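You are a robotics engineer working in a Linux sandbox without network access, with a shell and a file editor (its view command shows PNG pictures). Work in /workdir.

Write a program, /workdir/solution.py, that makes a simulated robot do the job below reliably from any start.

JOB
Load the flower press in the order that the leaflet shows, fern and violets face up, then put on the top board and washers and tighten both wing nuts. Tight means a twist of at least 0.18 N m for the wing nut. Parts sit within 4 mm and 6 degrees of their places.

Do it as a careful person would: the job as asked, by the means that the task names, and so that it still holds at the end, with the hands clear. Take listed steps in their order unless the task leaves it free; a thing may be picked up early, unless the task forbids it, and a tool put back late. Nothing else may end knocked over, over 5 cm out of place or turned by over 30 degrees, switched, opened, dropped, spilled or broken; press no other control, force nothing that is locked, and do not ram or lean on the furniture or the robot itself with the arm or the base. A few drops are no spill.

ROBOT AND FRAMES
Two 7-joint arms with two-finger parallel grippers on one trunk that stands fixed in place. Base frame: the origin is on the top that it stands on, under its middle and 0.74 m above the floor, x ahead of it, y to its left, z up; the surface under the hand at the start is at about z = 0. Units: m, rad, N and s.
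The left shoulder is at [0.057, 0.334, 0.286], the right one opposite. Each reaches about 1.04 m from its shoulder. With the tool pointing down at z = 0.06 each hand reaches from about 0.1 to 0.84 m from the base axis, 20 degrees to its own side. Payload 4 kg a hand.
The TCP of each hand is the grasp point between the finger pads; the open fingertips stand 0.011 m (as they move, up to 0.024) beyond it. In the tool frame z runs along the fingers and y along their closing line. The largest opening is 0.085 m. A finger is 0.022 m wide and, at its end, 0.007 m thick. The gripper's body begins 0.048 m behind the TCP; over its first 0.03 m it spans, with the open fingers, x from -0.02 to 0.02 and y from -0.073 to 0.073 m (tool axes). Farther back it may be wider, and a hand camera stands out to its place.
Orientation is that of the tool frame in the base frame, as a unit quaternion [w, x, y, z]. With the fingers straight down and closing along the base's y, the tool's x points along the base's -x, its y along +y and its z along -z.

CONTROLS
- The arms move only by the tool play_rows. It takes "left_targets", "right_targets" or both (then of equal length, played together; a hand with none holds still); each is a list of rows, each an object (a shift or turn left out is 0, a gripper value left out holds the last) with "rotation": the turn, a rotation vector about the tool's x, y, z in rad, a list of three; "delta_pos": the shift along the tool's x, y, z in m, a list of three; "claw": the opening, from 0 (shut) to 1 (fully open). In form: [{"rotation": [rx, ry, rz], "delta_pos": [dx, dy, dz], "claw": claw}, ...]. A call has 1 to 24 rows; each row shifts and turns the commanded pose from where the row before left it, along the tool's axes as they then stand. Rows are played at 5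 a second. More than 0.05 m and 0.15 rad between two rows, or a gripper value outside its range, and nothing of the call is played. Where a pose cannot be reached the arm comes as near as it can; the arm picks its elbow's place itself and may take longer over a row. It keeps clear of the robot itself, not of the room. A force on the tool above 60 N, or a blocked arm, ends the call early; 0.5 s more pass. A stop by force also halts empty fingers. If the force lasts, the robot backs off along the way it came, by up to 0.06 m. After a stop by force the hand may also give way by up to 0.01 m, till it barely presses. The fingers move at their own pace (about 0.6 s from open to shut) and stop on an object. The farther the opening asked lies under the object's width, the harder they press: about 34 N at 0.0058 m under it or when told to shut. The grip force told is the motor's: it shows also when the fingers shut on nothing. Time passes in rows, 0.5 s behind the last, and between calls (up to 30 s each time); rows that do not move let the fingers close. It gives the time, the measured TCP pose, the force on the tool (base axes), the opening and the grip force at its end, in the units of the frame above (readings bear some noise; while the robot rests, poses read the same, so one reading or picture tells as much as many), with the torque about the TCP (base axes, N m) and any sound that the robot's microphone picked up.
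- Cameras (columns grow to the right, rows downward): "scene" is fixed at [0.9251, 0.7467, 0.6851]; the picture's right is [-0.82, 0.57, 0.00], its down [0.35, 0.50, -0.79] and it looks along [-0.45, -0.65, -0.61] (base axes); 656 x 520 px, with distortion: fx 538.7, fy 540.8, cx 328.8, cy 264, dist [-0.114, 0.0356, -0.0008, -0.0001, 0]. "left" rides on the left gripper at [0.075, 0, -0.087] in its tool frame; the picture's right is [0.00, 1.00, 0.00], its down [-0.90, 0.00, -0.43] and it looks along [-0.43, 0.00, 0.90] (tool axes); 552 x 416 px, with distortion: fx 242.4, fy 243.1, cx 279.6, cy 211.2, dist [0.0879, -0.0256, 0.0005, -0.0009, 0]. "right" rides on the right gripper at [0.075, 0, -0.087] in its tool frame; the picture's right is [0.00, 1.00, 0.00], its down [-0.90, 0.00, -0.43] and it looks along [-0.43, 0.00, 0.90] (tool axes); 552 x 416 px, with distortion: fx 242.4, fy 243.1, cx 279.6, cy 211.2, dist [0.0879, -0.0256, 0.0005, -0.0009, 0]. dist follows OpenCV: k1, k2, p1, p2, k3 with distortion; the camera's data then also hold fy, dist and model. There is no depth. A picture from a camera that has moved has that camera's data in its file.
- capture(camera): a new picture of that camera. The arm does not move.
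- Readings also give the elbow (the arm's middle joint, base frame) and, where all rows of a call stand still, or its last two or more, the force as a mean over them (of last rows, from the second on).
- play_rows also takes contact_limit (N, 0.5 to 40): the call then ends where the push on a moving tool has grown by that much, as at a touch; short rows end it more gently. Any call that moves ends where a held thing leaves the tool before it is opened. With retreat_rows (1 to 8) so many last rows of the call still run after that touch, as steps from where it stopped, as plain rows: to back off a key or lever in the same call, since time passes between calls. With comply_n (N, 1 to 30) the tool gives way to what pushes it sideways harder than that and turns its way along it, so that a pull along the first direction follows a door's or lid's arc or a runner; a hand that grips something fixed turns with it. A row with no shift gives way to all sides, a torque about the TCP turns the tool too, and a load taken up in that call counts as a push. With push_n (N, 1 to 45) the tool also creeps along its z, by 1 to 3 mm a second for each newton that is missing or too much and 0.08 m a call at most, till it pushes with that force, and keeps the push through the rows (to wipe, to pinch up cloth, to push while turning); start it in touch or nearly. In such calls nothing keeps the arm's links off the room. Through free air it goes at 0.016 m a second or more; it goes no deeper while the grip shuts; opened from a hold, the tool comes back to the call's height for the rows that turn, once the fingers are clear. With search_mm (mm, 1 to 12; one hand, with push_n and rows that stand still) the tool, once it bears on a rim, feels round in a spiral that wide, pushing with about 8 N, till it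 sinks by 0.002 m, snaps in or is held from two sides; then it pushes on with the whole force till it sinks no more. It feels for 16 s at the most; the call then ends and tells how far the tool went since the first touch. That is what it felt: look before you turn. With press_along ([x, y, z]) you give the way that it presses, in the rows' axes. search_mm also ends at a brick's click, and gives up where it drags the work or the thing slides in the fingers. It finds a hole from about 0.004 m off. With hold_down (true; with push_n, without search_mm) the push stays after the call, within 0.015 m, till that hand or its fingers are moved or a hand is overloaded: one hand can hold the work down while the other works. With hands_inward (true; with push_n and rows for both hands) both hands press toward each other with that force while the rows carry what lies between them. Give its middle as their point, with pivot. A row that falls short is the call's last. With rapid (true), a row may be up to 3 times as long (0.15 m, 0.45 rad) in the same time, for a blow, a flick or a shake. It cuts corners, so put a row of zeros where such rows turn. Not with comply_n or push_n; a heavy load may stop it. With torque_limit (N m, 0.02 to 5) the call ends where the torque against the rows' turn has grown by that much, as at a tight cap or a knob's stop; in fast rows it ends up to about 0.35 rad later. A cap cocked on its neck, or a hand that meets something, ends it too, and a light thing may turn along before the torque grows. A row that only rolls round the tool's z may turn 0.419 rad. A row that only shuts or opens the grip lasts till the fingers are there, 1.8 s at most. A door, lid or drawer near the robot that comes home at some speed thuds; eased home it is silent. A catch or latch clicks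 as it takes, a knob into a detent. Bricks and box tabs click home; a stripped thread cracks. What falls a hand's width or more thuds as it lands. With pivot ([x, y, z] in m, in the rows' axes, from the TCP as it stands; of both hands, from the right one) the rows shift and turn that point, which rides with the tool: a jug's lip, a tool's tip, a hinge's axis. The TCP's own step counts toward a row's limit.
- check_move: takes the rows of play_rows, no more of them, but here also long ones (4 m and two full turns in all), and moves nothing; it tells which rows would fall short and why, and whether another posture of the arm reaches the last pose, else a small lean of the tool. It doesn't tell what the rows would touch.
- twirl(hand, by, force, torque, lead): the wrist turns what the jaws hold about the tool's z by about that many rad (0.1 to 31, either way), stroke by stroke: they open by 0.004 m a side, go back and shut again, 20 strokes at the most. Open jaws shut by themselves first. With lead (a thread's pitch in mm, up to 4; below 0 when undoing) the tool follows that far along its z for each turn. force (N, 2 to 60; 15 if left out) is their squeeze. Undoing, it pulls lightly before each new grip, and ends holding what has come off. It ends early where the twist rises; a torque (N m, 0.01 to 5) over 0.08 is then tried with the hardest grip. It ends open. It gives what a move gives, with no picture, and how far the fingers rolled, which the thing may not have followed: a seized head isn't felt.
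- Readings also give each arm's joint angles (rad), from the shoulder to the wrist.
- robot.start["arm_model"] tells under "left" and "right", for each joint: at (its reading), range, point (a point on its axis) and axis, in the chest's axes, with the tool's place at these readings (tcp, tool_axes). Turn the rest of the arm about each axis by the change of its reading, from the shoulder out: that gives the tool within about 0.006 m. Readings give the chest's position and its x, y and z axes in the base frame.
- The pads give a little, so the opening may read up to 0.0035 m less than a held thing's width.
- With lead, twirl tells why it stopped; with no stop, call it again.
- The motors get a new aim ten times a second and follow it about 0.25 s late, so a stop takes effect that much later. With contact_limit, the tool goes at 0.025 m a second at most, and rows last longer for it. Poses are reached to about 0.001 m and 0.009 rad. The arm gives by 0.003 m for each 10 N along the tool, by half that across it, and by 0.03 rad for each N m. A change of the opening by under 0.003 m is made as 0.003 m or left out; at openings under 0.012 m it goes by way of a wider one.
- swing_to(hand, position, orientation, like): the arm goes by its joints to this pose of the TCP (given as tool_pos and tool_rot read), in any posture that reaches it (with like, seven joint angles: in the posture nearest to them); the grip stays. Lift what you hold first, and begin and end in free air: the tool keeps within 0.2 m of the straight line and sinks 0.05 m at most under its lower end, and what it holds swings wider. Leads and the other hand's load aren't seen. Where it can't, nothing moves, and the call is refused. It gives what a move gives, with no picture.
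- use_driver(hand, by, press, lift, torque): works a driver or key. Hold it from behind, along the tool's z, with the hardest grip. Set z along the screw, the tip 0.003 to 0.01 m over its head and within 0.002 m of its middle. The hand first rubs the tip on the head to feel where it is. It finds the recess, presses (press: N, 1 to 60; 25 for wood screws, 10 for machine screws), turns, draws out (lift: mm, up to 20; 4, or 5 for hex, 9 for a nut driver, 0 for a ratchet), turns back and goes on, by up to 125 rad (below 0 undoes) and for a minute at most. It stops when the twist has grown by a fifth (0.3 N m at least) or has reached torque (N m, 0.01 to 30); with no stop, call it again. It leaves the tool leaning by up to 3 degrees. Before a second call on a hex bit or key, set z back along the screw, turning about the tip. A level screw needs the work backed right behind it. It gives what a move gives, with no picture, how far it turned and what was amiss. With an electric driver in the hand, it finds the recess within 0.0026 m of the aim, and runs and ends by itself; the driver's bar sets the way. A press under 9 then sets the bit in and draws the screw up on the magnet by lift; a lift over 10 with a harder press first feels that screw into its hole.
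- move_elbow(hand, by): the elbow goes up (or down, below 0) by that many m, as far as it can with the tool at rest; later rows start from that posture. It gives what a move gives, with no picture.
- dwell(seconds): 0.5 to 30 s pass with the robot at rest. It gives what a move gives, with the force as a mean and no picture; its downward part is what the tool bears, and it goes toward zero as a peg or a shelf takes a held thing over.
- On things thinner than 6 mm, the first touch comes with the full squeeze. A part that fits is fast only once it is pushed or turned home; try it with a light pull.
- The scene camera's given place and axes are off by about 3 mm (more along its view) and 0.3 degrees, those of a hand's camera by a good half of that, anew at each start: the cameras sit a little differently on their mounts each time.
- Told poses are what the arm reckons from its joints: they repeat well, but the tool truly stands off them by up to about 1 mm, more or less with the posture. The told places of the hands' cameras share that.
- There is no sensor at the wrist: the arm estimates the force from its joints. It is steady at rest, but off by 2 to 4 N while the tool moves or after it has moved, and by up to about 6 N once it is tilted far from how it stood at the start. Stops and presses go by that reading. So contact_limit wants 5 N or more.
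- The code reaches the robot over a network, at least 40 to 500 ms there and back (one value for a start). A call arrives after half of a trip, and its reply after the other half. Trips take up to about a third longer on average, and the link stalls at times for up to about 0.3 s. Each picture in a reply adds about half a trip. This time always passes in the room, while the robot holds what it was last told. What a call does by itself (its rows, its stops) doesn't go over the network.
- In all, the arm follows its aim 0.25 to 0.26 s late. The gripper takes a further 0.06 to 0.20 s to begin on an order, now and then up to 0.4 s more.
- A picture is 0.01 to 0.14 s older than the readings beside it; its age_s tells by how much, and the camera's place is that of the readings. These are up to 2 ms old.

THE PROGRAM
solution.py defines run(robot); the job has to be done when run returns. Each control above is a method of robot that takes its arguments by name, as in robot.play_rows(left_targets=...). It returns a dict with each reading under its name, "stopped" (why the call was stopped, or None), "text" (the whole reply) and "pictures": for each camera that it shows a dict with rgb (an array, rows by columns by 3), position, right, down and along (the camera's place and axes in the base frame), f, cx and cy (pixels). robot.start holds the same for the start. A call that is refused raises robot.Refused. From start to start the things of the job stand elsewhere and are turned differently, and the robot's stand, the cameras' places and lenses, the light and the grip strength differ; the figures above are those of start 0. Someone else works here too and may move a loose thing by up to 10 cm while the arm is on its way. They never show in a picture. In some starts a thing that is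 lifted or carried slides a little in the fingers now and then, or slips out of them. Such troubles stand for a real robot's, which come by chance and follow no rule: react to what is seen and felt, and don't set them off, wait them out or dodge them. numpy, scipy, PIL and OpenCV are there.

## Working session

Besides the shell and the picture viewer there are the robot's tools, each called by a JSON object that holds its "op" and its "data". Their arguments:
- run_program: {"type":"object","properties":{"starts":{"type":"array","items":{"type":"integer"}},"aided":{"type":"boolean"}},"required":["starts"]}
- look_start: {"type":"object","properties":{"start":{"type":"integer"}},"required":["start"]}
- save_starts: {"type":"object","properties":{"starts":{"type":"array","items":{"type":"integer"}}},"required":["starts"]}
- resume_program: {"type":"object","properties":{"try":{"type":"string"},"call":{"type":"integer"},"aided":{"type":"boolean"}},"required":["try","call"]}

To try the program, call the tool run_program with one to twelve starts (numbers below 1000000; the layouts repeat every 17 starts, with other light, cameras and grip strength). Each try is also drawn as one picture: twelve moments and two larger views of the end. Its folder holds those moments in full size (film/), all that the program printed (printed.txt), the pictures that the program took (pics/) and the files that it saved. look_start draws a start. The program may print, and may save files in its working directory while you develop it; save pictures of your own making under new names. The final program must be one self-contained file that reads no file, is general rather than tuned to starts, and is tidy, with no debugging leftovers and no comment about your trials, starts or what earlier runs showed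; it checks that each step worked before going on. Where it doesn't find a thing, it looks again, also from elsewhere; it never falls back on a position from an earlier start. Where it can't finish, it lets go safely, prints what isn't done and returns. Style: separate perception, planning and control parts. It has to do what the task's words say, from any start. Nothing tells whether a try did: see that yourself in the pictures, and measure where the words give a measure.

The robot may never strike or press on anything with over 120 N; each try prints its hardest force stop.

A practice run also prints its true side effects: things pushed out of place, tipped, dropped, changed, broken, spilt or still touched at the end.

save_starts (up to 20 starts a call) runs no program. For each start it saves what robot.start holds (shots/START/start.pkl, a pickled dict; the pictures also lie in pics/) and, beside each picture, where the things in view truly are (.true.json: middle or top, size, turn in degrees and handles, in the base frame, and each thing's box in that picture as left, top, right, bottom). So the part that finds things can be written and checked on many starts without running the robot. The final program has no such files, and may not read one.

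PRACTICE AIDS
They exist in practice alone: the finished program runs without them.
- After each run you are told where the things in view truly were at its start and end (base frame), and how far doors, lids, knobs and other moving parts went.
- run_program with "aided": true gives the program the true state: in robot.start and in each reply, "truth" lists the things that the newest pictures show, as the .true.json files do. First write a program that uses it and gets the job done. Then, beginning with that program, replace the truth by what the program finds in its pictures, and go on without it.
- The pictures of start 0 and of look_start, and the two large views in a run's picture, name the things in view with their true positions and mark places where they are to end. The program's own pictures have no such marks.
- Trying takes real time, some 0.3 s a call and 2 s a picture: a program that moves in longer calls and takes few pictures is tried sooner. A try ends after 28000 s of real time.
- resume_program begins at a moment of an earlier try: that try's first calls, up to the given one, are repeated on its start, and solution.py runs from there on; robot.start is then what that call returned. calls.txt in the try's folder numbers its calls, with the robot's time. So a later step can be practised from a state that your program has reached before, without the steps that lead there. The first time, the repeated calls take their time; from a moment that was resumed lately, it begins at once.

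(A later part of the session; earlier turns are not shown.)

```bash
cd /workdir; grep -n "steady_press" -B6 runs/031_start14/trace.txt | cut -c1-230 | head -24; grep -E "spin|stop|feels|turn_tight|!!|measure_press|measure_nut" runs/031_start14/trace.txt | awk '$1>640' | sed -E 's/stopped in row ([0-9]+).*measured one/STOP\1/' | cut -c1-190 | head -90
```

```text
384- 622.5 w 1243 @call 526 tighten 0
385- 632.4 w 1254 begin  -> Opt(left [404.   11.7 115. ][131.8   0.    0. ] c10) 
386- 632.4 w 1254 measure_press V105 -> True <press base [404.7  12.5  20. ] y131.8 t0.0 r0 s1.00>
387- 632.4 w 1256     move_elbow None 
388- 641.6 w 1265 settle left [383.3 113.9  82.6][-93.2 -28.6  -0. ] -> None err [-0.1 -0.1  0.8][-0.2 -0.2 -0. ]
389- 643.2 w 1267 lower left [383.3 113.9  60.6][-93.2 -28.6  -0. ] -> -0.0001 err [-0.5 -0.3 -0.1][-0.2 -0.1  0. ] F[0.4, -0.5, 1.1]
390: 643.2 w 1267 steady_press 0 -> left 
--
433- 763.8 w 1913 tighten False 0 -> None ======
434- 763.8 w 1913 @call 589 tighten 1
435- 773.0 w 1923 begin  -> Opt(right [404.7  12.5 115. ][131.8   0.    0. ] c10) 
436- 773.0 w 1924 measure_press V110 -> True <press base [404.1  12.   20. ] y128.4 t0.0 r0 s1.00>
437- 778.0 w 1929 settle right [419.6 -90.5  82.6][ 83.4 -28.6  -0. ] -> None err [-0.2 -0.1 -0.4][-0.1  0.1  0.1]
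438- 779.5 w 1931 lower right [419.6 -90.5  60.6][ 83.4 -28.6  -0. ] -> -0.0003 err [-0.1 -0.2 -0.3][-0.1  0.1 -0. ] F[-0.6, 2.7, 0.1]
439: 779.5 w 1931 steady_press 1 -> right 
--
479- 890.5 w 2369 measure_press V113 -> True <press base [406.  14.  20.] y122.5 t0.0 r0 s0.86>
480- 890.5 w 2369 seen_on_stud (V113) wing nut 1 -> <wing nut [367.8  74.   50.3] y169.1 t0.0 r0 s0.80> 
481- 892.2 w 2371 begin  -> Opt(right [406.  14. 115.][122.5   0.    0. ] c10) 
482- 892.2 w 2372 measure_press V114 -> True <press base [405.7  13.9  20. ] y122.6 t0.0 r0 s1.00>
483- 897.5 w 2377 settle right [416.  -92.7  82.6][ 92.6 -28.6  -0. ] -> None err [ 0.4 -0.2  0.7][0.1 0.1 0.3]
484- 899.1 w 2379 lower right [416.  -92.7  60.6][ 92.6 -28.6  -0. ] -> 0.0002 err [0.3 0.5 0.2][0.1 0.1 0.3] F[-1.3, 1.7, 0.5]
485: 899.1 w 2379 steady_press 1 -> right 
--
 648.8 w 1275 measure_nut_on_stud right 0 -> <wing nut [452.1 -41.   55.9] y-139.2 t0.0 r0 s0.67> 
 657.3 w 1295 spin right 1.4971 0.0000 -> None [452.6 -40.5  78.7][-224.9   -0.     0.1] gap 0.0135 Tz -0.1 F [0.5, 1.1, 0.2] j7 -0.613
 661.3 w 1302 spin right -3.1416 0.0480 -> None [451.2 -39.7  78.6][-44.8  -0.1  -0. ] gap 0.0483 Tz -0.06 F [0.1, 2.1, 0.0] j7 0.967
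 665.5 w 1332 spin right 3.1416 0.0000 -> None [452.5 -41.3  79.1][-224.9   -0.     0.1] gap 0.0135 Tz -0.07 F [-1.8, 4.2, -0.4] j7 -0.611
 669.5 w 1339 spin right -3.1416 0.0480 -> None [452.7 -40.9  79. ][-44.7  -0.2  -0.1] gap 0.0483 Tz -0.07 F [-0.5, 2.5, -0.6] j7 0.97
 673.5 w 1368 spin right 3.1416 0.0000 -> None [451.6 -41.4  78.8][-224.8    0.     0.3] gap 0.0135 Tz -0.09 F [-2.7, 4.1, -0.4] j7 -0.609
 677.5 w 1376 spin right -3.1416 0.0480 -> None [451.6 -41.2  78.4][-45.    0.    0.3] gap 0.0483 Tz -0.14 F [-1.0, 1.6, 0.2] j7 0.97
 681.5 w 1406 spin right 3.1416 0.0000 -> None [451.8 -41.1  78.7][-224.9   -0.     0.1] gap 0.0135 Tz -0.11 F [-2.4, 4.1, 0.2] j7 -0.609
 685.6 w 1412 spin right -3.1416 0.0480 -> None [452.4 -41.2  78.9][-44.8   0.2   0.1] gap 0.0483 Tz -0.07 F [-0.2, 2.8, -0.9] j7 0.976
 689.6 w 1441 spin right 3.1416 0.0000 -> None [451.8 -41.7  79. ][-224.6    0.     0.3] gap 0.0135 Tz -0.13 F [-0.3, 4.6, -1.6] j7 -0.6
 692.9 w 1446 spin right -3.1416 0.0480 -> None [452.3 -42.1  78.8][-44.7  -0.1  -0.1] gap 0.0483 Tz -0.08 F [-0.4, 2.8, -0.9] j7 0.969
 696.1 w 1477 spin right 3.1416 0.0000 -> None [452.1 -41.1  78.7][-224.8   -0.1   -0. ] gap 0.0135 Tz -0.2 F [0.1, 0.7, -1.2] j7 -0.611
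 700.1 w 1483 spin right -3.1416 0.0480 -> None [451.2 -40.4  78.5][-44.8   0.    0.3] gap 0.0483 Tz 0.0 F [-0.7, 3.1, -1.2] j7 0.97
 703.4 w 1519 spin right 3.1416 0.0000 -> None [451.4 -40.   78.9][-224.8   -0.1   -0. ] gap 0.0135 Tz -0.12 F [0.0, 2.1, 0.0] j7 -0.614
 706.6 w 1526 spin right -3.1416 0.0480 -> None [452.2 -41.1  78.5][-44.9  -0.1  -0. ] gap 0.0483 Tz -0.14 F [0.7, 2.0, -0.8] j7 0.967
 711.4 w 1558 spin right 3.1416 0.0000 -> None [451.7 -41.5  78.8][-224.8   -0.4   -0.2] gap 0.0135 Tz -0.13 F [-2.0, 3.7, -0.8] j7 -0.607
 715.5 w 1564 spin right -3.1416 0.0480 -> None [452.2 -41.1  78.8][-44.8   0.   -0.1] gap 0.0483 Tz 0.02 F [-0.7, 1.5, -0.2] j7 0.97
 718.7 w 1587 spin right 3.1416 0.0000 -> None [452.6 -40.8  79.2][-225.     0.1    0. ] gap 0.0127 Tz -0.13 F [-0.3, -0.1, 1.4] j7 -0.611
 722.1 w 1620 spin right -3.1416 0.0480 -> None [453.  -41.4  78.6][-44.7   0.   -0. ] gap 0.0481 Tz 0.15 F [-0.2, 3.4, -1.3] j7 0.972
 726.1 w 1658 spin right 3.1416 0.0000 -> None [451.6 -41.3  78.8][-224.8   -0.2    0.3] gap 0.0127 Tz -0.05 F [-0.2, 5.1, -0.4] j7 -0.604
 729.4 w 1663 spin right -3.1416 0.0480 -> None [453.5 -42.4  79.1][-44.4   0.   -0. ] gap 0.0481 Tz -0.05 F [-0.4, 3.2, -0.6] j7 0.983
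 732.6 w 1687 spin right 3.1416 0.0000 -> None [452.  -41.1  79. ][-224.8   -0.1    0.1] gap 0.0127 Tz -0.05 F [-0.2, 2.3, -0.7] j7 -0.607
 736.6 w 1727 spin right -3.1416 0.0480 -> None [451.4 -40.8  78.8][-44.9  -0.1   0.1] gap 0.0481 Tz -0.07 F [0.2, 3.7, 0.4] j7 0.967
 740.6 w 1767 spin right 3.1416 0.0000 -> None [451.9 -41.2  79.2][-224.8   -0.     0.1] gap 0.0127 Tz -0.17 F [-0.5, 5.1, -1.1] j7 -0.611
 744.0 w 1773 spin right -3.1416 0.0480 -> None [452.3 -42.8  78.5][-45.   -0.1  -0.1] gap 0.0475 Tz -0.04 F [0.0, 4.0, -1.1] j7 0.967
 744.0 w 1790     stop STOP8
 746.9 w 1790 spin right 3.1416 0.0000 -> STOP8 [452.4 -43.3  79. ][-162.2    0.5    0. ] gap 0.0127 Tz -0.18 F [0.5, 2.6, -0.9] j7 -0.01
 748.4 w 1798 spin right 0.1200 -> None [452.6 -43.5  79.1][-168.5    0.5    0.4] gap 0.0127 Tz -0.07 F [0.4, 1.5, 0.1] j7 -0.096
 749.2 w 1804 spin right 0.1200 -> None [452.3 -43.1  79.2][-175.1    0.5    0.2] gap 0.0127 Tz 0.13 F [-1.0, 0.6, -0.3] j7 -0.195
 750.0 w 1811 spin right 0.1200 -> None [450.7 -43.3  79.3][-181.1    0.3    0.2] gap 0.0132 Tz 0.65 F [-3.8, -0.3, 0.5] j7 -0.281
 750.8 w 1817 spin right 0.1200 -> None [450.3 -43.4  79.3][-187.9    0.2    0.2] gap 0.0135 Tz 0.72 F [-2.1, -1.0, 0.8] j7 -0.377
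 750.8 w 1817 feels_tight right 1.6970 -0.0800 -> True 
 750.8 w 1817 turn_tight right 1.4971 -> None [450.3 -43.4  79.3][-187.9    0.2    0.2]
 758.1 w 1876 measure_nut_on_stud right 0 -> <wing nut [449.  -44.1  50.5] y-162.0 t0.0 r0 s0.66> 
 773.0 w 1924 measure_press V110 -> True <press base [404.1  12.   20. ] y128.4 t0.0 r0 s1.00>
 786.6 w 1940 measure_nut_on_stud left 1 -> <wing nut [360.2  69.2  56.6] y-141.9 t0.0 r0 s0.69> 
 797.6 w 1964 spin left 3.0216 0.0000 -> None [361.5  70.   78.4][44.9 -0.3 -0. ] gap 0.0135 Tz -0.11 F [0.3, 1.5, 1.6] j7 0.689
 801.0 w 1969 spin left -3.1416 0.0480 -> None [361.   69.1  78.6][225.    0.   -0.3] gap 0.0483 Tz -0.08 F [0.4, 1.4, 1.2] j7 -0.663
 804.4 w 1983 spin left 3.1416 0.0000 -> None [361.4  69.5  78.3][45.  -0.2  0.1] gap 0.0135 Tz -0.11 F [0.2, 1.8, 1.2] j7 0.684
 807.8 w 1988 spin left -3.1416 0.0480 -> None [360.3  69.   79. ][225.    0.3  -0.1] gap 0.0483 Tz -0.2 F [1.0, 0.7, -0.4] j7 -0.672
 811.0 w 2003 spin left 3.1416 0.0000 -> None [361.4  69.9  78.6][45.1 -0.4  0.2] gap 0.0135 Tz -0.26 F [0.1, 1.4, 0.5] j7 0.675
 814.2 w 2008 spin left -3.1416 0.0480 -> None [360.4  68.9  78.9][225.3   0.1  -0. ] gap 0.0483 Tz -0.15 F [-0.8, 1.2, 2.6] j7 -0.672
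 817.5 w 2023 spin left 3.1416 0.0000 -> None [361.3  70.3  78.1][45.2 -0.4  0.2] gap 0.0135 Tz -0.14 F [-1.8, 2.2, 3.0] j7 0.681
 821.5 w 2029 spin left -3.1416 0.0480 -> None [359.9  69.7  78.8][224.8  -0.   -0.1] gap 0.0483 Tz -0.14 F [0.2, 1.1, 1.2] j7 -0.658
 824.7 w 2044 spin left 3.1416 0.0000 -> None [361.   71.   77.6][44.8 -0.3  0.1] gap 0.0135 Tz -0.15 F [-2.6, 2.0, 0.4] j7 0.688
 828.1 w 2049 spin left -3.1416 0.0480 -> None [359.9  69.4  78.5][225.3  -0.   -0.1] gap 0.0483 Tz -0.03 F [-0.2, 0.4, 0.5] j7 -0.663
 831.3 w 2063 spin left 3.1416 0.0000 -> None [360.9  70.7  78.1][44.8 -0.3  0.2] gap 0.0135 Tz -0.17 F [-0.2, 2.8, 1.2] j7 0.686
 834.6 w 2080 spin left -3.1416 0.0480 -> None [359.6  69.3  78.4][225.    0.2  -0.1] gap 0.0483 Tz -0.12 F [-0.1, 0.5, 1.4] j7 -0.661
 837.9 w 2098 spin left 3.1416 0.0000 -> None [360.5  71.2  77.7][44.8 -0.3  0.1] gap 0.0132 Tz -0.17 F [-0.1, 2.5, 0.7] j7 0.686
 841.2 w 2114 spin left -3.1416 0.0480 -> None [359.9  69.5  78.4][225.1   0.1  -0.1] gap 0.0483 Tz -0.17 F [1.1, 0.4, 0.5] j7 -0.663
 844.4 w 2132 spin left 3.1416 0.0000 -> None [360.4  70.6  78.1][45.  -0.1  0. ] gap 0.0127 Tz -0.03 F [0.5, 2.0, -0.1] j7 0.686
 847.6 w 2150 spin left -3.1416 0.0480 -> None [359.7  69.   78.4][225.2   0.   -0.3] gap 0.0481 Tz -0.18 F [0.5, 1.1, 0.3] j7 -0.66
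 850.9 w 2172 spin left 3.1416 0.0000 -> None [360.3  71.1  77.6][45.2 -0.2  0.3] gap 0.0127 Tz -0.1 F [-1.8, 1.9, 0.2] j7 0.679
 854.1 w 2191 spin left -3.1416 0.0480 -> None [359.5  69.8  78.1][224.9   0.5  -0.1] gap 0.0481 Tz -0.11 F [-0.7, 1.3, 0.1] j7 -0.663
 857.4 w 2213 spin left 3.1416 0.0000 -> None [360.8  70.7  77.9][45.  -0.1 -0.1] gap 0.0127 Tz -0.02 F [1.0, 1.9, 0.1] j7 0.691
 860.6 w 2229 spin left -3.1416 0.0480 -> None [359.4  69.5  78.1][225.1  -0.1  -0.2] gap 0.0481 Tz -0.22 F [-0.7, 0.4, -0.6] j7 -0.651
 863.8 w 2249 spin left 3.1416 0.0000 -> None [359.9  70.8  78.1][45.  -0.2  0.3] gap 0.0127 Tz -0.23 F [-1.1, 2.6, 0.0] j7 0.679
 867.1 w 2261 spin left -3.1416 0.0480 -> None [360.1  69.   78. ][225.2   0.2  -0.1] gap 0.0481 Tz -0.17 F [0.1, -0.1, -0.7] j7 -0.66
 870.4 w 2281 spin left 3.1416 0.0000 -> None [361.1  71.5  78. ][45.3 -0.3  0.1] gap 0.0127 Tz -0.02 F [1.6, 3.0, -0.2] j7 0.682
 873.6 w 2300 spin left -3.1416 0.0480 -> None [359.4  68.9  78.3][225.1   0.1  -0.4] gap 0.0481 Tz -0.13 F [0.3, -0.3, 0.3] j7 -0.654
 873.6 w 2314     stop STOP5
 875.8 w 2314 spin left 3.1416 0.0000 -> STOP5 [361.   71.3  78.2][162.1   0.2   0.7] gap 0.0127 Tz -0.17 F [0.3, -0.1, 0.4] j7 -0.197
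 876.6 w 2318 spin left 0.1200 -> None [362.5  72.8  78.3][156.1   0.3   0.7] gap 0.0132 Tz 0.5 F [4.3, 0.3, 0.3] j7 -0.117
 877.4 w 2323 spin left 0.1200 -> None [364.   73.9  78.5][150.3   0.3   1.1] gap 0.0143 Tz 0.94 F [5.4, 3.4, 0.6] j7 -0.044
 878.1 w 2329 spin left 0.1200 -> None [364.1  74.2  78.5][143.2   0.2   1.2] gap 0.0151 Tz 0.87 F [5.4, 2.6, 1.5] j7 0.047
 878.1 w 2329 feels_tight left 2.6414 -0.1400 -> True 
 878.1 w 2329 turn_tight left 3.0216 -> None [364.1  74.2  78.5][143.2   0.2   1.2]
 882.9 w 2358 !! tighten False 1 Trouble the left arm was stopped: it fell short
 890.5 w 2369 measure_press V113 -> True <press base [406.  14.  20.] y122.5 t0.0 r0 s0.86>
 892.2 w 2372 measure_press V114 -> True <press base [405.7  13.9  20. ] y122.6 t0.0 r0 s1.00>
 907.8 w 2390 measure_nut_on_stud left 1 -> <wing nut [367.9  75.5  51.3] y171.9 t0.0 r0 s0.67> 
 915.5 w 2405     stop STOP3
 917.4 w 2405 spin left 2.2145 0.0000 -> STOP3 [368.4  75.6  77.9][147.1   0.4   0.2] gap 0.0127 Tz -0.18 F [-0.3, -1.7, 1.1] j7 0.12
 918.2 w 2410 spin left 0.1200 -> None [372.   77.2  78. ][142.3   0.7   0.5] gap 0.0135 Tz 0.69 F [5.2, 1.4, 1.0] j7 0.183
 919.0 w 2416 spin left 0.1200 -> None [372.5  78.   78.1][135.4   0.7   0.7] gap 0.0135 Tz 0.72 F [4.4, 4.0, 2.5] j7 0.276
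 919.8 w 2421 spin left 0.1200 -> None [372.4  78.2  78.2][128.7   0.6   0.8] gap 0.0151 Tz 0.84 F [5.7, 3.8, 0.7] j7 0.361
 919.8 w 2421 feels_tight left 2.3824 -0.2300 -> True 
 919.8 w 2421 turn_tight left 2.2145 -> None [372.4  78.2  78.2][128.7   0.6   0.8]
 924.3 w 2447 !! tighten True 1 Trouble the left arm was stopped: it fell short
 930.3 w 2457 measure_press V117 -> True <press base [409.9  14.9  20. ] y116.7 t0.0 r0 s1.00>
 939.8 w 2468 measure_press V118 -> True <press base [408.6  14.3  20. ] y117.0 t0.0 r0 s1.00>
 951.8 w 2482 measure_nut_on_stud left 1 -> <wing nut [377.2  79.3  49.9] y156.5 t0.0 r0 s0.64> 
 958.9 w 2496     stop STOP4
 960.9 w 2496 spin left 1.6850 0.0000 -> STOP4 [380.9  81.3  78.1][127.    0.1   0.6] gap 0.0127 Tz -0.18 F [1.4, 1.0, 0.5] j7 -0.031
 961.7 w 2501 spin left 0.1200 -> None [382.4  81.   78.4][121.    0.3   0.7] gap 0.0127 Tz 0.26 F [3.5, 0.1, 2.2] j7 0.051
 962.5 w 2506 spin left 0.1200 -> None [385.   81.8  79.2][115.2   0.2   1.2] gap 0.014 Tz 0.78 F [6.0, 1.0, 0.5] j7 0.124
 963.2 w 2511 spin left 0.1200 -> None [385.4  82.5  79.1][108.5   0.    1.1] gap 0.0159 Tz 0.88 F [5.4, 2.1, 1.1] j7 0.215
 963.2 w 2511 feels_tight left 1.7702 -0.0500 -> True 
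 963.2 w 2511 turn_tight left 1.6850 -> None [385.4  82.5  79.1][108.5   0.    1.1]
 971.2 w 2560 !! measure_nut_on_stud left 1 NotThere the wing nut is not on its stud
```

View /workdir/runs/031_start14/film.png

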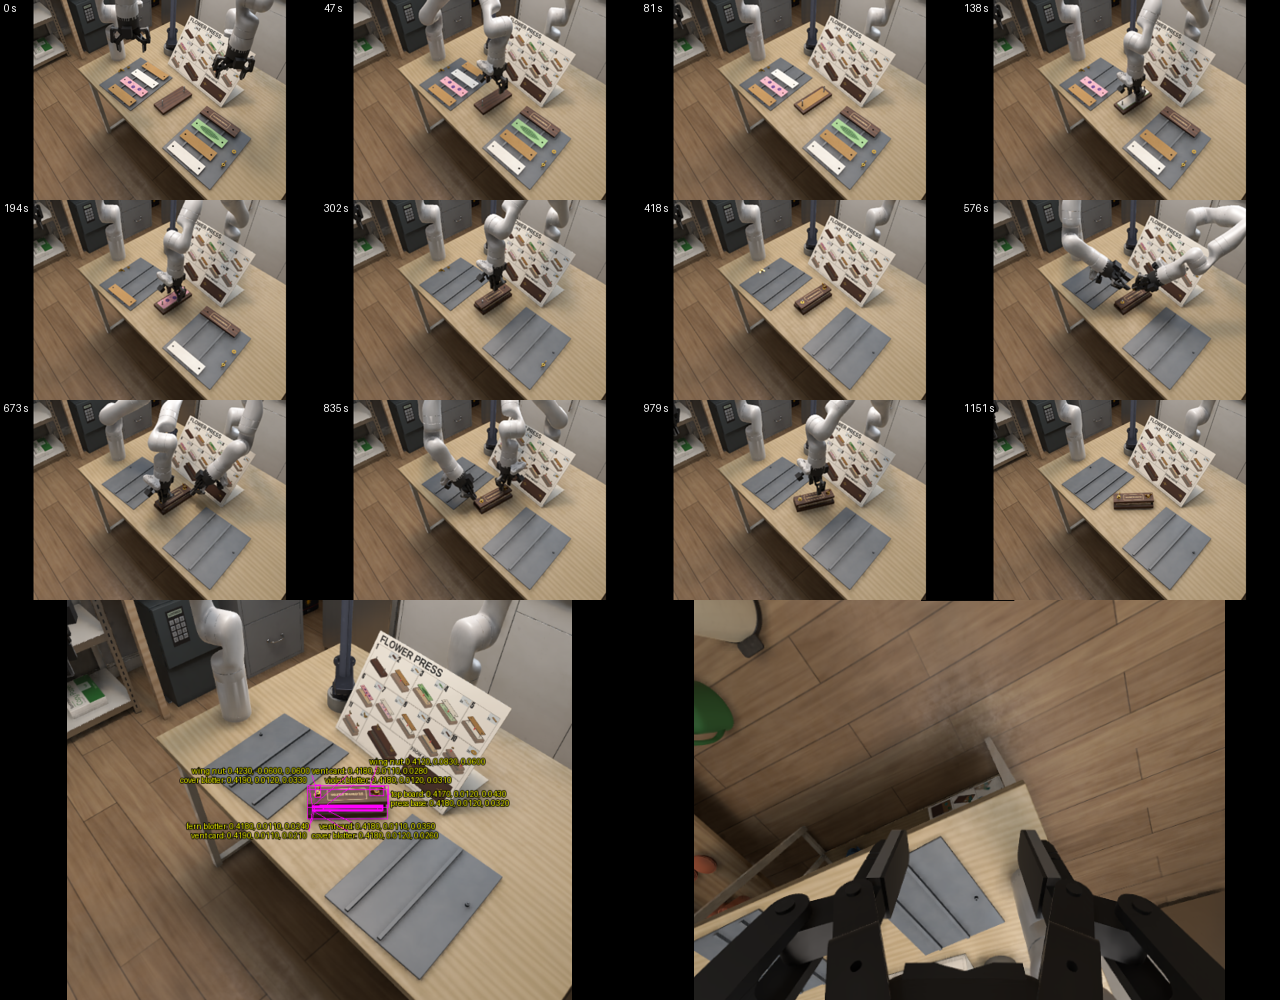

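```bash
cd /workdir && ls runs | tail -12 && wc -l src/*.py && cat src/41_skills.py
```

```text
029_start4
029_start6
029_start7
030_start2
031_start0
031_start10
031_start12
031_start14
031_start16
031_start2
031_start5
031_start9
   187 src/00_common.py
   464 src/10_perception.py
   187 src/11_brass.py
   368 src/20_planning.py
   264 src/21_grasps.py
   374 src/30_control.py
   234 src/40_scout.py
   305 src/41_skills.py
   157 src/42_job.py
  2540 total


# ======================================================================================
# The job: taking things and putting them on the press
# ======================================================================================

HOVER = 0.005                           # between the studs' tips and what is about to go over them
PUSHING_GAP = 0.012                     # the fingers pass a stud, but not the washer on it
PROBES = [(0, 0), (0, 0), (1.3, 0), (-1.3, 0), (0, 1.1), (0, -1.1), (2.5, 0), (-2.5, 0)]    # mm, in tool axes


class Hands:
    """The skills: each one looks before it acts and raises Trouble when it does not work out."""

    def __init__(self, arms, layout, scout):
        self.arms, self.layout, self.scout = arms, layout, scout

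    def lift(self, arm, thing, grasp):
        arm.close_on(grasp)
        arm.hold(thing, grasp.pinch)
        arm.go(raised(arm.command, 0.02), raised(arm.command, max(0.05, TRAVEL_HEIGHT - arm.command[2])))

    def take_layer(self, layer):
        """Takes the layer that is thought to lie there. Returns the arm, or None if the layer is on the stack."""
        layout, examined = self.layout, False
        plain = layer in layout.layers
        for _ in range(5):
            layout.layers[:] = [other for other in layout.layers if other is not layer]
            if not plain and not examined:
                layer, examined = self.scout.examine_layer(layer), True
                if layout.note_if_seated(layer):
                    return None
            options = [Option(arm, [raised(grasp.pose, 0.085)], [grasp.pose], grasp.cost, grasp.opening)
                       for grasp in layer_grasps(layer, layout) for arm in self.arms]
            arm = begin(ranked(options)).arm
            view = arm.look()
            seen = recognise_box([view], layout.leaflet, layer, LYING + [0, 0, 0.004, 0, 0, 0])
            if examined and seen is None:
                raise NotThere(f"the {layer.kind} is not where it was")
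            layer, plain = seen or layer, seen and seen.score > 0.8
            if not (plain or examined):
                continue
            if layer.kind in ("fern blotter", "violet blotter") and not shows_its_print(view, layer):
                raise Trouble(f"the {layer.kind} lies face down")
            for grasp in sorted(layer_grasps(layer, layout), key=lambda grasp: grasp.cost):
                if (alike(raised(grasp.pose, 0.085), arm.command, 0.025, 0.12)
                        and arm.planner(grasp.opening).allows(grasp.pose, at_work=True)):
                    self.lift(arm, layer, grasp)
                    return arm
        raise Trouble(f"the {layer.kind} cannot be taken as it lies")

    def first_looks(self, spot):
        looks = [np.array([*(middle_of(spot) + 0.015 * UP), yaw, pitch, 0])
                 for yaw in ALL_YAWS for pitch in (0, 0.35, -0.35, 0.7)]
        return [Option(arm, pair, cost=40 * abs(look[4]) + 2 * rank, gap=0.065)
                for look in looks for arm in self.arms for rank, pair in enumerate(look_pairs(look))]

    def take_brass(self, spot, kind):
        """Takes the washer or nut that is thought to lie there. Returns the arm, or None if it is on a stud."""
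        part, options = spot, self.first_looks(spot)
        for looks in range(7):
            option = begin(ranked(options))
            arm, part = option.arm, self.measure_brass(option.arm, part, option.free[1])
            if part.kind != kind:
                raise NotThere(f"this is no {kind}")
            if self.layout.note_if_seated(part):
                self.scout.brass.remove(part)
                return None
            options, at_hand = [], []
            for grasp in brass_grasps(part, self.layout):
                work, pairs = [grasp.pose, raised(grasp.pose, 0.03)], look_pairs(grasp.pose)
                options += [Option(hand, pair, work, grasp.cost + 2 * rank, 0.065)
                            for hand in self.arms for rank, pair in enumerate(pairs)]
                if alike(pairs[0][1], arm.command, 0.03, 0.2):
                    at_hand.append(Option(arm, [], work, grasp.cost - 15 * (1 + looks), grasp.opening, grasp))
            best = next(feasible(ranked(options + at_hand)), None)
            if best in at_hand:
                self.scout.brass.remove(part)
                if kind == "washer" and abs(part.position[2] - PEG_COLLAR) < 0.004:
                    self.layout.pegs.append(part.position + 0.004 * UP)
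                self.lift(arm, part, best.detail)
                return arm
            if best is None:
                self.sweep_free(part)
                options = self.first_looks(part)
        raise Trouble(f"the {kind} cannot be taken as it lies")

    def sweep_free(self, part):
        """Pushes a part that the fingers cannot get at to where they can."""
        option = begin(ranked([Option(arm, [raised(start, 0.06)], [start, end, raised(end, 0.07)], cost, SWEEP_GAP)
                               for cost, start, end in sweeps(part, self.layout) for arm in self.arms]))
        start, end = option.work[:2]
        option.arm.sweep(start, end)
        part.position = part.position + 0.7 * (end - start)[:3]

    def measure_brass(self, arm, guess, second_pose):
        """Looks at a brass part from here and from a second pose, and notes what it is and how it lies."""
        known = self.scout.brass
        known.remove(guess)
        expected = middle_of(guess)
        views = [arm.look()]
        spots = [spot for spot in self.scout.brass_spots(views[0], min(expected[2], BASE_SIZE[2]))
                 if spot.score > 0.2 and apart(spot, guess) < 0.13 and all(apart(spot, part) > 0.012 for part in known)]
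        if spots:
            found = middle_of(min(spots, key=lambda spot: apart(spot, guess)))
            follow = shifted(second_pose, found - expected)
            if np.linalg.norm(found - expected) > 0.012 and arm.planner().allows(follow):
                second_pose = follow
            arm.go(second_pose)
            views = [view.behind(*self.layout.fitted_spaces()) for view in (views[0], arm.look())]
            part = self.layout.settled(fit_brass(views, found), views[1].eye)
            if part.score > 0.6:
                known.append(part)
                return part
        raise NotThere("no brass part lies where one was expected")

    def hand_over(self, giver):
        """Passes a nut that is held by its foot to the other hand, which takes it by its wing tips. Returns that arm."""
        taker, hold, options = giver.other, tip_hold(giver.held), []
        for cost, pose in meeting_poses(giver.side):
            taking = next(ranked([Option(taker, [backed(pose, 0.07)], [pose], gap=NUT_SPAN + 0.014)]), None)
            if taking:
                offered = pose_for(giver.held, hold.carried_by(tool_frame(pose)))
                options.append(Option(giver, [offered, backed(offered, 0.07)], cost=cost, detail=taking))
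        begin(iter([begin(ranked(options)).detail]), together=True)
        self.watch_held(giver)
        nut = giver.held.carried_by(giver.frame)
        taker.take_over(pose_for(hold, nut), NUT_SPAN)
        taker.hold(nut, WING_TIP_HEIGHT)
        giver.let_go(0.008)
        giver.go(backed(giver.command, 0.07))
        return taker

    def watch_held(self, arm):
        """Looks at what the hand holds and follows a slide. Returns the view, and how far the thing had slid."""
        view, before = arm.look(), arm.held
        guess = before.carried_by(view.tool)
        if before.kind in LAYER_SIZE:
            thing = fit_box([view], guess, HELD)
            found = thing.score > 0.45
        else:
            washers = [corners_of(self.layout.seat("washer", self.layout.stack_top, end)) for end in (0, 1)]
            thing = follow_brass(view.behind(*washers * (before.kind == "wing nut")), guess)
            found = thing.score > 0.5
        if not found:
            raise BadGrip(f"the {before.kind} does not sit in the fingers as it should")
        arm.held = thing.seen_from(view.tool)
        return view.behind(corners_of(thing)), np.linalg.norm(corners_of(thing) - corners_of(guess), axis=1).max()

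    def pose_over(self, arm, underside, end, turned):
        return pose_for(arm.held, self.layout.seat(arm.held.kind, underside, end, turned))

    def carry_to_press(self, arm, final_height, end):
        """Measures the press and brings what the hand holds above it. Returns the turn that it will go on with."""
        for _ in range(3):
            press, options = self.layout.press, []
            for turned in np.pi / 2 * np.arange(4):
                hover, down = (self.pose_over(arm, height, end, turned) for height in (STUD_TOP + HOVER, final_height))
                if abs(wrap(hover[3] - press.yaw, np.pi)) < np.pi / 4:
                    outward = end is not None and heading(hover[3]) @ (hover[:3] - press.position) < 0
                    lookouts = cross_lookouts(press) if end is None else [press_lookout(press, hover[3])]
                    options += [Option(arm, [lookout, raised(hover, 0.025)], [hover, down],
                                       10 * outward + 6 * (rank > 1), detail=turned) for rank, lookout in enumerate(lookouts)]
            turned = begin(ranked(options)).detail
            if self.scout.measure_press(self.watch_held(arm)[0]):
                arm.travel(self.pose_over(arm, STUD_TOP + HOVER + 0.025, end, turned))
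                return turned
            if self.layout.press is press:
                break
        raise Trouble("the press is not where it was")

    def thread_on(self, arm, final_height, end, turned):
        """Lowers what the hand holds over the studs, aiming anew and feeling round if it misses, and lets go."""
        is_brass = end is not None
        for attempt, probe in enumerate(PROBES):
            arm.go(self.pose_over(arm, STUD_TOP + HOVER, end, turned))
            self.watch_held(arm)
            aside = arm.frame.axes @ [*probe, 0] / 1000
            arm.settle(shifted(self.pose_over(arm, STUD_TOP + HOVER, end, turned), aside))
            goal = shifted(self.pose_over(arm, final_height, end, turned), aside)
            if arm.lower(goal, step=0.003) > 0.002 and is_brass and arm.lower(goal, step=0.003) > 0.005 and attempt > 1:
                arm.feel_round()
            short = arm.pose[2] - goal[2]
            if self.has_gone_on(arm, short):
                arm.let_go()
                arm.go(raised(arm.command, 0.03), raised(arm.command, TRAVEL_HEIGHT - arm.command[2]))
                return
            if is_brass and short > 0.003:
                arm.note_miss()
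            arm.rise(0.016 if short < 0.005 else HOVER)
        raise Trouble(f"the {arm.held.kind} does not go over the studs")

    def has_gone_on(self, arm, short):
        """Whether the held thing is over the studs, now that the hand is this much short of its goal."""
        if arm.held.kind in LAYER_SIZE:
            return short < 0.005
        view, slide = self.watch_held(arm)
        if arm.held.kind == "washer":
            return slide < 0.004 and short < 0.005
        return slide < 0.004 and (short < 0.002 or short < 0.007 and stud_in_bore(view, arm.held.carried_by(view.tool)))

    def release_height(self, arm):
        """As low over the stack as the underside of a held thing gets without the fingertips touching."""
        underside = -LAYER_SIZE[arm.held.kind][2] if arm.held.kind in LAYER_SIZE else 0.0
        overhang = underside - arm.held.to_local(fingertip_points(arm.gap))[:, 2].min()
        return self.layout.stack_top + 0.001 + (0.0 if arm.held.kind == "top board" else max(overhang, 0.0))

    def place_layer(self, arm):
        turned = self.carry_to_press(arm, self.release_height(arm), None)
        self.thread_on(arm, self.release_height(arm), None, turned)

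    def place_brass(self, arm, end):
        is_nut = arm.held.kind == "wing nut"
        final_height = STUD_TOP - FREE_RUN - 0.002 if is_nut else self.release_height(arm)
        turned = self.carry_to_press(arm, final_height, end)
        self.scout.pinpoint_stud(self.watch_held(arm)[0], end, is_nut)
        self.thread_on(arm, final_height, end, turned)

    def seen_on_stud(self, views, kind, end):
        """The washer or the nut on a stud, if these views show it there; else None."""
        layout = self.layout
        if kind == "washer":
            guesses = [layout.seat(kind, layout.stack_top, end)]
        else:
            guesses = [layout.seat(kind, height, end, turned) for turned in ALL_YAWS[:12]
                       for height in (STUD_TOP - FREE_RUN - 0.001, layout.stack_top + WASHER_THICKNESS)]
        patches = [Patch(view, middle_of(guesses[0])) for view in views]
        guess = max(guesses, key=lambda guess: sum(patch.support(guess) for patch in patches))
        part = refine_brass(patches, guess, np.array([0.002, 0.002, 0.002, 0, 0, 0.2 * (kind != "washer")]))
        wings = part.to_world([[(side * out, 0, up) for out, up in (WING_OUTLINE[2:5] * 0.9)] for side in (1, -1)])
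        has_wings = kind == "washer" or patches[0].evidence_at(wings).mean(axis=1).min() > -0.2
        return part if part.score > 0.45 and has_wings and apart(part, guess) < 0.006 else None

    def is_on_stud(self, arm, view, kind, end):
        """Whether this arm's view shows such a part on the stud. A washer that has caught on it is pushed down."""
        part, seat = self.seen_on_stud([view], kind, end), self.layout.seat(kind, self.layout.stack_top, end)
        if part and kind == "washer" and part.position[2] > seat.position[2] + 0.0035:
            tips = seat.position + (0.003 + fingertip_depth(PUSHING_GAP)) * UP
            poses = [np.array([*tips, yaw, 0, 0]) for yaw in ALL_YAWS]
            option = begin(ranked([Option(arm, [raised(pose, 0.04)], [pose], gap=PUSHING_GAP) for pose in poses]))
            arm.straddle(Grasp(option.work[0], PUSHING_GAP, PUSHING_GAP))
            arm.rise(0.04)
        return bool(part)

    def put_aside(self, arm):
        """Sets what the hand holds down on a rack; a nut upright, or so that the next grasp can do that."""
        with suppress(BadGrip):
            self.watch_held(arm)
        others = [part.position for part in self.scout.brass]
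        ways = (nut_set_downs(arm.held, arm.gap, self.layout, others) if arm.held.kind == "wing nut"
                else flat_set_downs(arm.held, self.layout, others))
        self.set_down(arm, begin(ranked([Option(arm, [raised(pose, 0.06)], [pose], cost) for cost, pose in ways])).work[0])

    def set_down(self, arm, pose):
        arm.go(raised(pose, 0.02))
        arm.lower(raised(pose, -0.001), step=0.002)
        thing = arm.held.carried_by(arm.frame)
        (self.layout.layers if thing.kind in LAYER_SIZE else self.scout.brass).append(thing)
        arm.let_go()
        arm.go(raised(arm.command, 0.03), raised(arm.command, 0.07))

    def stop_options(self, holder, end):
        press, stud = self.layout.press, studs_of(self.layout.press)[end]
        poses = stop_poses(self.layout, stud)
        planner = Planner(holder.side, holder.kinematics, Layout(), turning_sweep(holder.other.side, stud), STOP_GAP)
        return [Option(holder, [press_lookout(press, press.yaw + turned), raised(pose, 0.06)], [pose],
                       20 * abs(pose[4]) + 1500 * max(0.0, 0.04 - room), STOP_GAP)
                for pose, room in zip(poses, planner.clearance(poses, at_work=True)) if room > 0 for turned in (0, np.pi)]

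    def steady_press(self, end):
        """Sets one hand's fingers as a stop for the press, clear of the nut at this end. Returns that arm."""
        layout = self.layout
        for _ in range(3):
            press, option = layout.press, begin(ranked([option for arm in self.arms for option in self.stop_options(arm, end)]))
            holder = option.arm
            if self.scout.measure_press(holder.look()):
                stop = tool_frame(option.work[0]).seen_from(press).carried_by(layout.press)
                pose = tool_pose(stop.position, stop.axes)
                holder.travel(raised(pose, 0.06), work=[pose])
                holder.lift_elbow()
                holder.straddle(Grasp(pose, STOP_GAP, STOP_GAP))
                return holder
        raise Trouble("the press does not stay in its place")

    def measure_nut_on_stud(self, worker, end):
        above = studs_of(self.layout.press)[end] + 0.02 * UP
        options = [Option(worker, pair, cost=6 * rank, gap=0.06) for yaw in ALL_YAWS[::2]
                   for rank, pair in enumerate(look_pairs(np.array([*above, yaw, 0, 0])))]
        second_pose = begin(ranked(options, together=True), together=True).free[1]
        views = [worker.look()]
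        worker.go(second_pose)
        nut = self.seen_on_stud(views + [worker.look()], "wing nut", end)
        if nut is None:
            raise NotThere("the wing nut is not on its stud")
        return nut

    def tighten_nut(self, worker, end):
        nut = self.measure_nut_on_stud(worker, end)
        strokes = nut_strokes(nut, self.layout.stack_top + WASHER_THICKNESS, worker.side)
        option = begin(ranked([Option(worker, [raised(first, 0.04)], stroke, cost, NUT_GAP, first)
                               for cost, first, stroke in strokes], together=True), together=True)
        worker.straddle(Grasp(option.detail, 2 * HUB_RADIUS, NUT_GAP))
        worker.turn_tight(option.detail[3] - option.work[-1][3] - FEELING_TURN)
        worker.let_go()
        worker.rise(0.06)
```

```bash
cd /workdir && cat src/42_job.py
```

```text
# ======================================================================================
# The job: its steps in order
# ======================================================================================

ATTEMPTS = 7


class Job:
    def __init__(self, robot):
        self.layout = Layout(floor=LEAFLET_LENGTH * np.cos(LEAFLET_LEAN) + 0.01)
        readings = dict(robot.start)
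        self.arms = [Arm(robot, name, readings, self.layout) for name in SIDES]
        self.arms[0].other, self.arms[1].other = self.arms[::-1]
        self.scout = Scout(robot, self.arms, self.layout)
        self.hands = Hands(self.arms, self.layout, self.scout)
        self.order = None

    def prepare(self, again):
        for arm in self.arms:
            if not again:
                arm.rise(HIGH_TRAVEL - arm.command[2])
        self.order = self.order or self.scout.survey()
        for arm in self.arms:
            if not arm.mount.any():
                self.scout.calibrate(arm)

    def busy_arm(self):
        return min(self.arms, key=lambda arm: arm.parked)

    def take(self, places, take_at):
        for place in places:
            with suppress(NotThere, NoWay):
                return take_at(place)
        raise Trouble("the next part is nowhere to be seen or out of reach")

    def load_layer(self, again, kind):
        layout, scout, busy = self.layout, self.scout, self.busy_arm()
        known = sorted((layer for layer in layout.layers if layer.kind == kind),
                       key=lambda layer: np.linalg.norm(layer.position - shoulder(busy.side)))
        others = scout.search_layer(kind, busy.command[:3])
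        lost = again and len(known) + layout.stack.count(kind) < LAYER_COUNT[kind]
        if again and scout.note_stacked(scout.view_press() if lost else scout.locate_press(), kind):
            return
        places = itertools.chain(others, known) if lost else itertools.chain(known, others)
        arm = self.take(places, self.hands.take_layer)
        if arm:
            self.hands.place_layer(arm)
            if not scout.note_stacked(arm.look(), kind):
                raise Trouble(f"the {kind} does not lie flat on the stack")

    def take_upright(self, kind, near):
        """Takes a washer, or a wing nut so that it can be held upright. Returns the arm, or None if it is on a stud."""
        hands = self.hands
        for _ in range(4):
            arm = self.take(self.scout.search_brass(kind, near), lambda spot: hands.take_brass(spot, kind))
            if arm and kind == "wing nut" and by_its_foot(arm.held):
                arm = hands.hand_over(arm)
            if arm is None or kind == "washer" or abs(upright_pitch(arm.held)) < 0.4:
                return arm
            hands.put_aside(arm)
            near = self.scout.brass[-1].position
        raise Trouble("the wing nut does not stand up")

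    def put_on_stud(self, again, kind):
        layout, hands, near = self.layout, self.hands, self.busy_arm().command[:3]
        if again:
            view = self.scout.locate_press()
            landed = [(kind, end) for end in layout.free_ends(kind) if hands.is_on_stud(self.busy_arm(), view, kind, end)]
            layout.fitted += landed
            if landed:
                return
            self.scout.note_brass(view)
        arm = self.take_upright(kind, near)
        if arm:
            studs = studs_of(layout.press)
            end = min(layout.free_ends(kind), key=lambda end: np.linalg.norm(studs[end] - shoulder(arm.side)))
            hands.place_brass(arm, end)
            if not hands.is_on_stud(arm, arm.look(), kind, end):
                raise Trouble(f"the {kind} is not on its stud")
            layout.fitted.append((kind, end))

    def tighten(self, again, end):
        layout, hands = self.layout, self.hands
        if again and not hands.seen_on_stud([self.scout.locate_press()], "wing nut", end):
            layout.fitted[:] = [fitted for fitted in layout.fitted if fitted != ("wing nut", end)]
            self.put_on_both("wing nut")
        worker = hands.steady_press(end).other
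        hands.tighten_nut(worker, end)
        nut = hands.measure_nut_on_stud(worker, end)
        worker.park()
        worker.other.rise(0.08)
        if nut.position[2] > layout.stack_top + WASHER_THICKNESS + 0.004:
            raise Trouble("the wing nut has stuck above its washer")

    def recover(self):
        """Empties the hands and lifts them clear."""
        for arm in sorted(self.arms, key=lambda arm: -arm.command[2]):
            if not arm.held and arm.reading("finger_force") > 5:
                arm.let_go()
            arm.get_clear()
        for arm in self.arms:
            if arm.held:
                self.hands.put_aside(arm)

    def persist(self, step, *arguments):
        """Does a step, and after a trouble does it again from empty hands."""
        for attempt in range(ATTEMPTS):
            for arm in self.arms:
                arm.attempt = attempt
            try:
                self.recover()
                return step(attempt > 0, *arguments)
            except (Trouble, ValueError, cv2.error) as trouble:
                print(f"Trouble: {trouble}.")
        raise Trouble(f"a step failed {ATTEMPTS} times")

    def load_layers(self):
        for kind in self.order:
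            self.persist(self.load_layer, kind)

    def put_on_both(self, kind):
        while self.layout.free_ends(kind):
            self.persist(self.put_on_stud, kind)

    def tighten_both(self):
        for end in (0, 1):
            self.persist(self.tighten, end)

    def leave(self):
        with suppress(Trouble):
            self.recover()
        for arm in self.arms:
            with suppress(Trouble):
                arm.park()

    def do(self):
        stages = [("finding the things", lambda: self.persist(self.prepare)),
                  ("loading the layers and the top board", self.load_layers),
                  ("finding the washers and the wing nuts", self.scout.survey_racks),
                  ("putting on the washers", lambda: self.put_on_both("washer")),
                  ("putting on the wing nuts", lambda: self.put_on_both("wing nut")),
                  ("tightening the wing nuts", self.tighten_both)]
        try:
            while stages:
                stages[0][1]()
                stages.pop(0)
            print("Done: the press is loaded and both wing nuts are tight.")
        except Trouble as trouble:
            print(f"Giving up, as {trouble}. Not done: {', '.join(name for name, _ in stages)}.")
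        finally:
            self.leave()


def run(robot):
    Job(robot).do()
```

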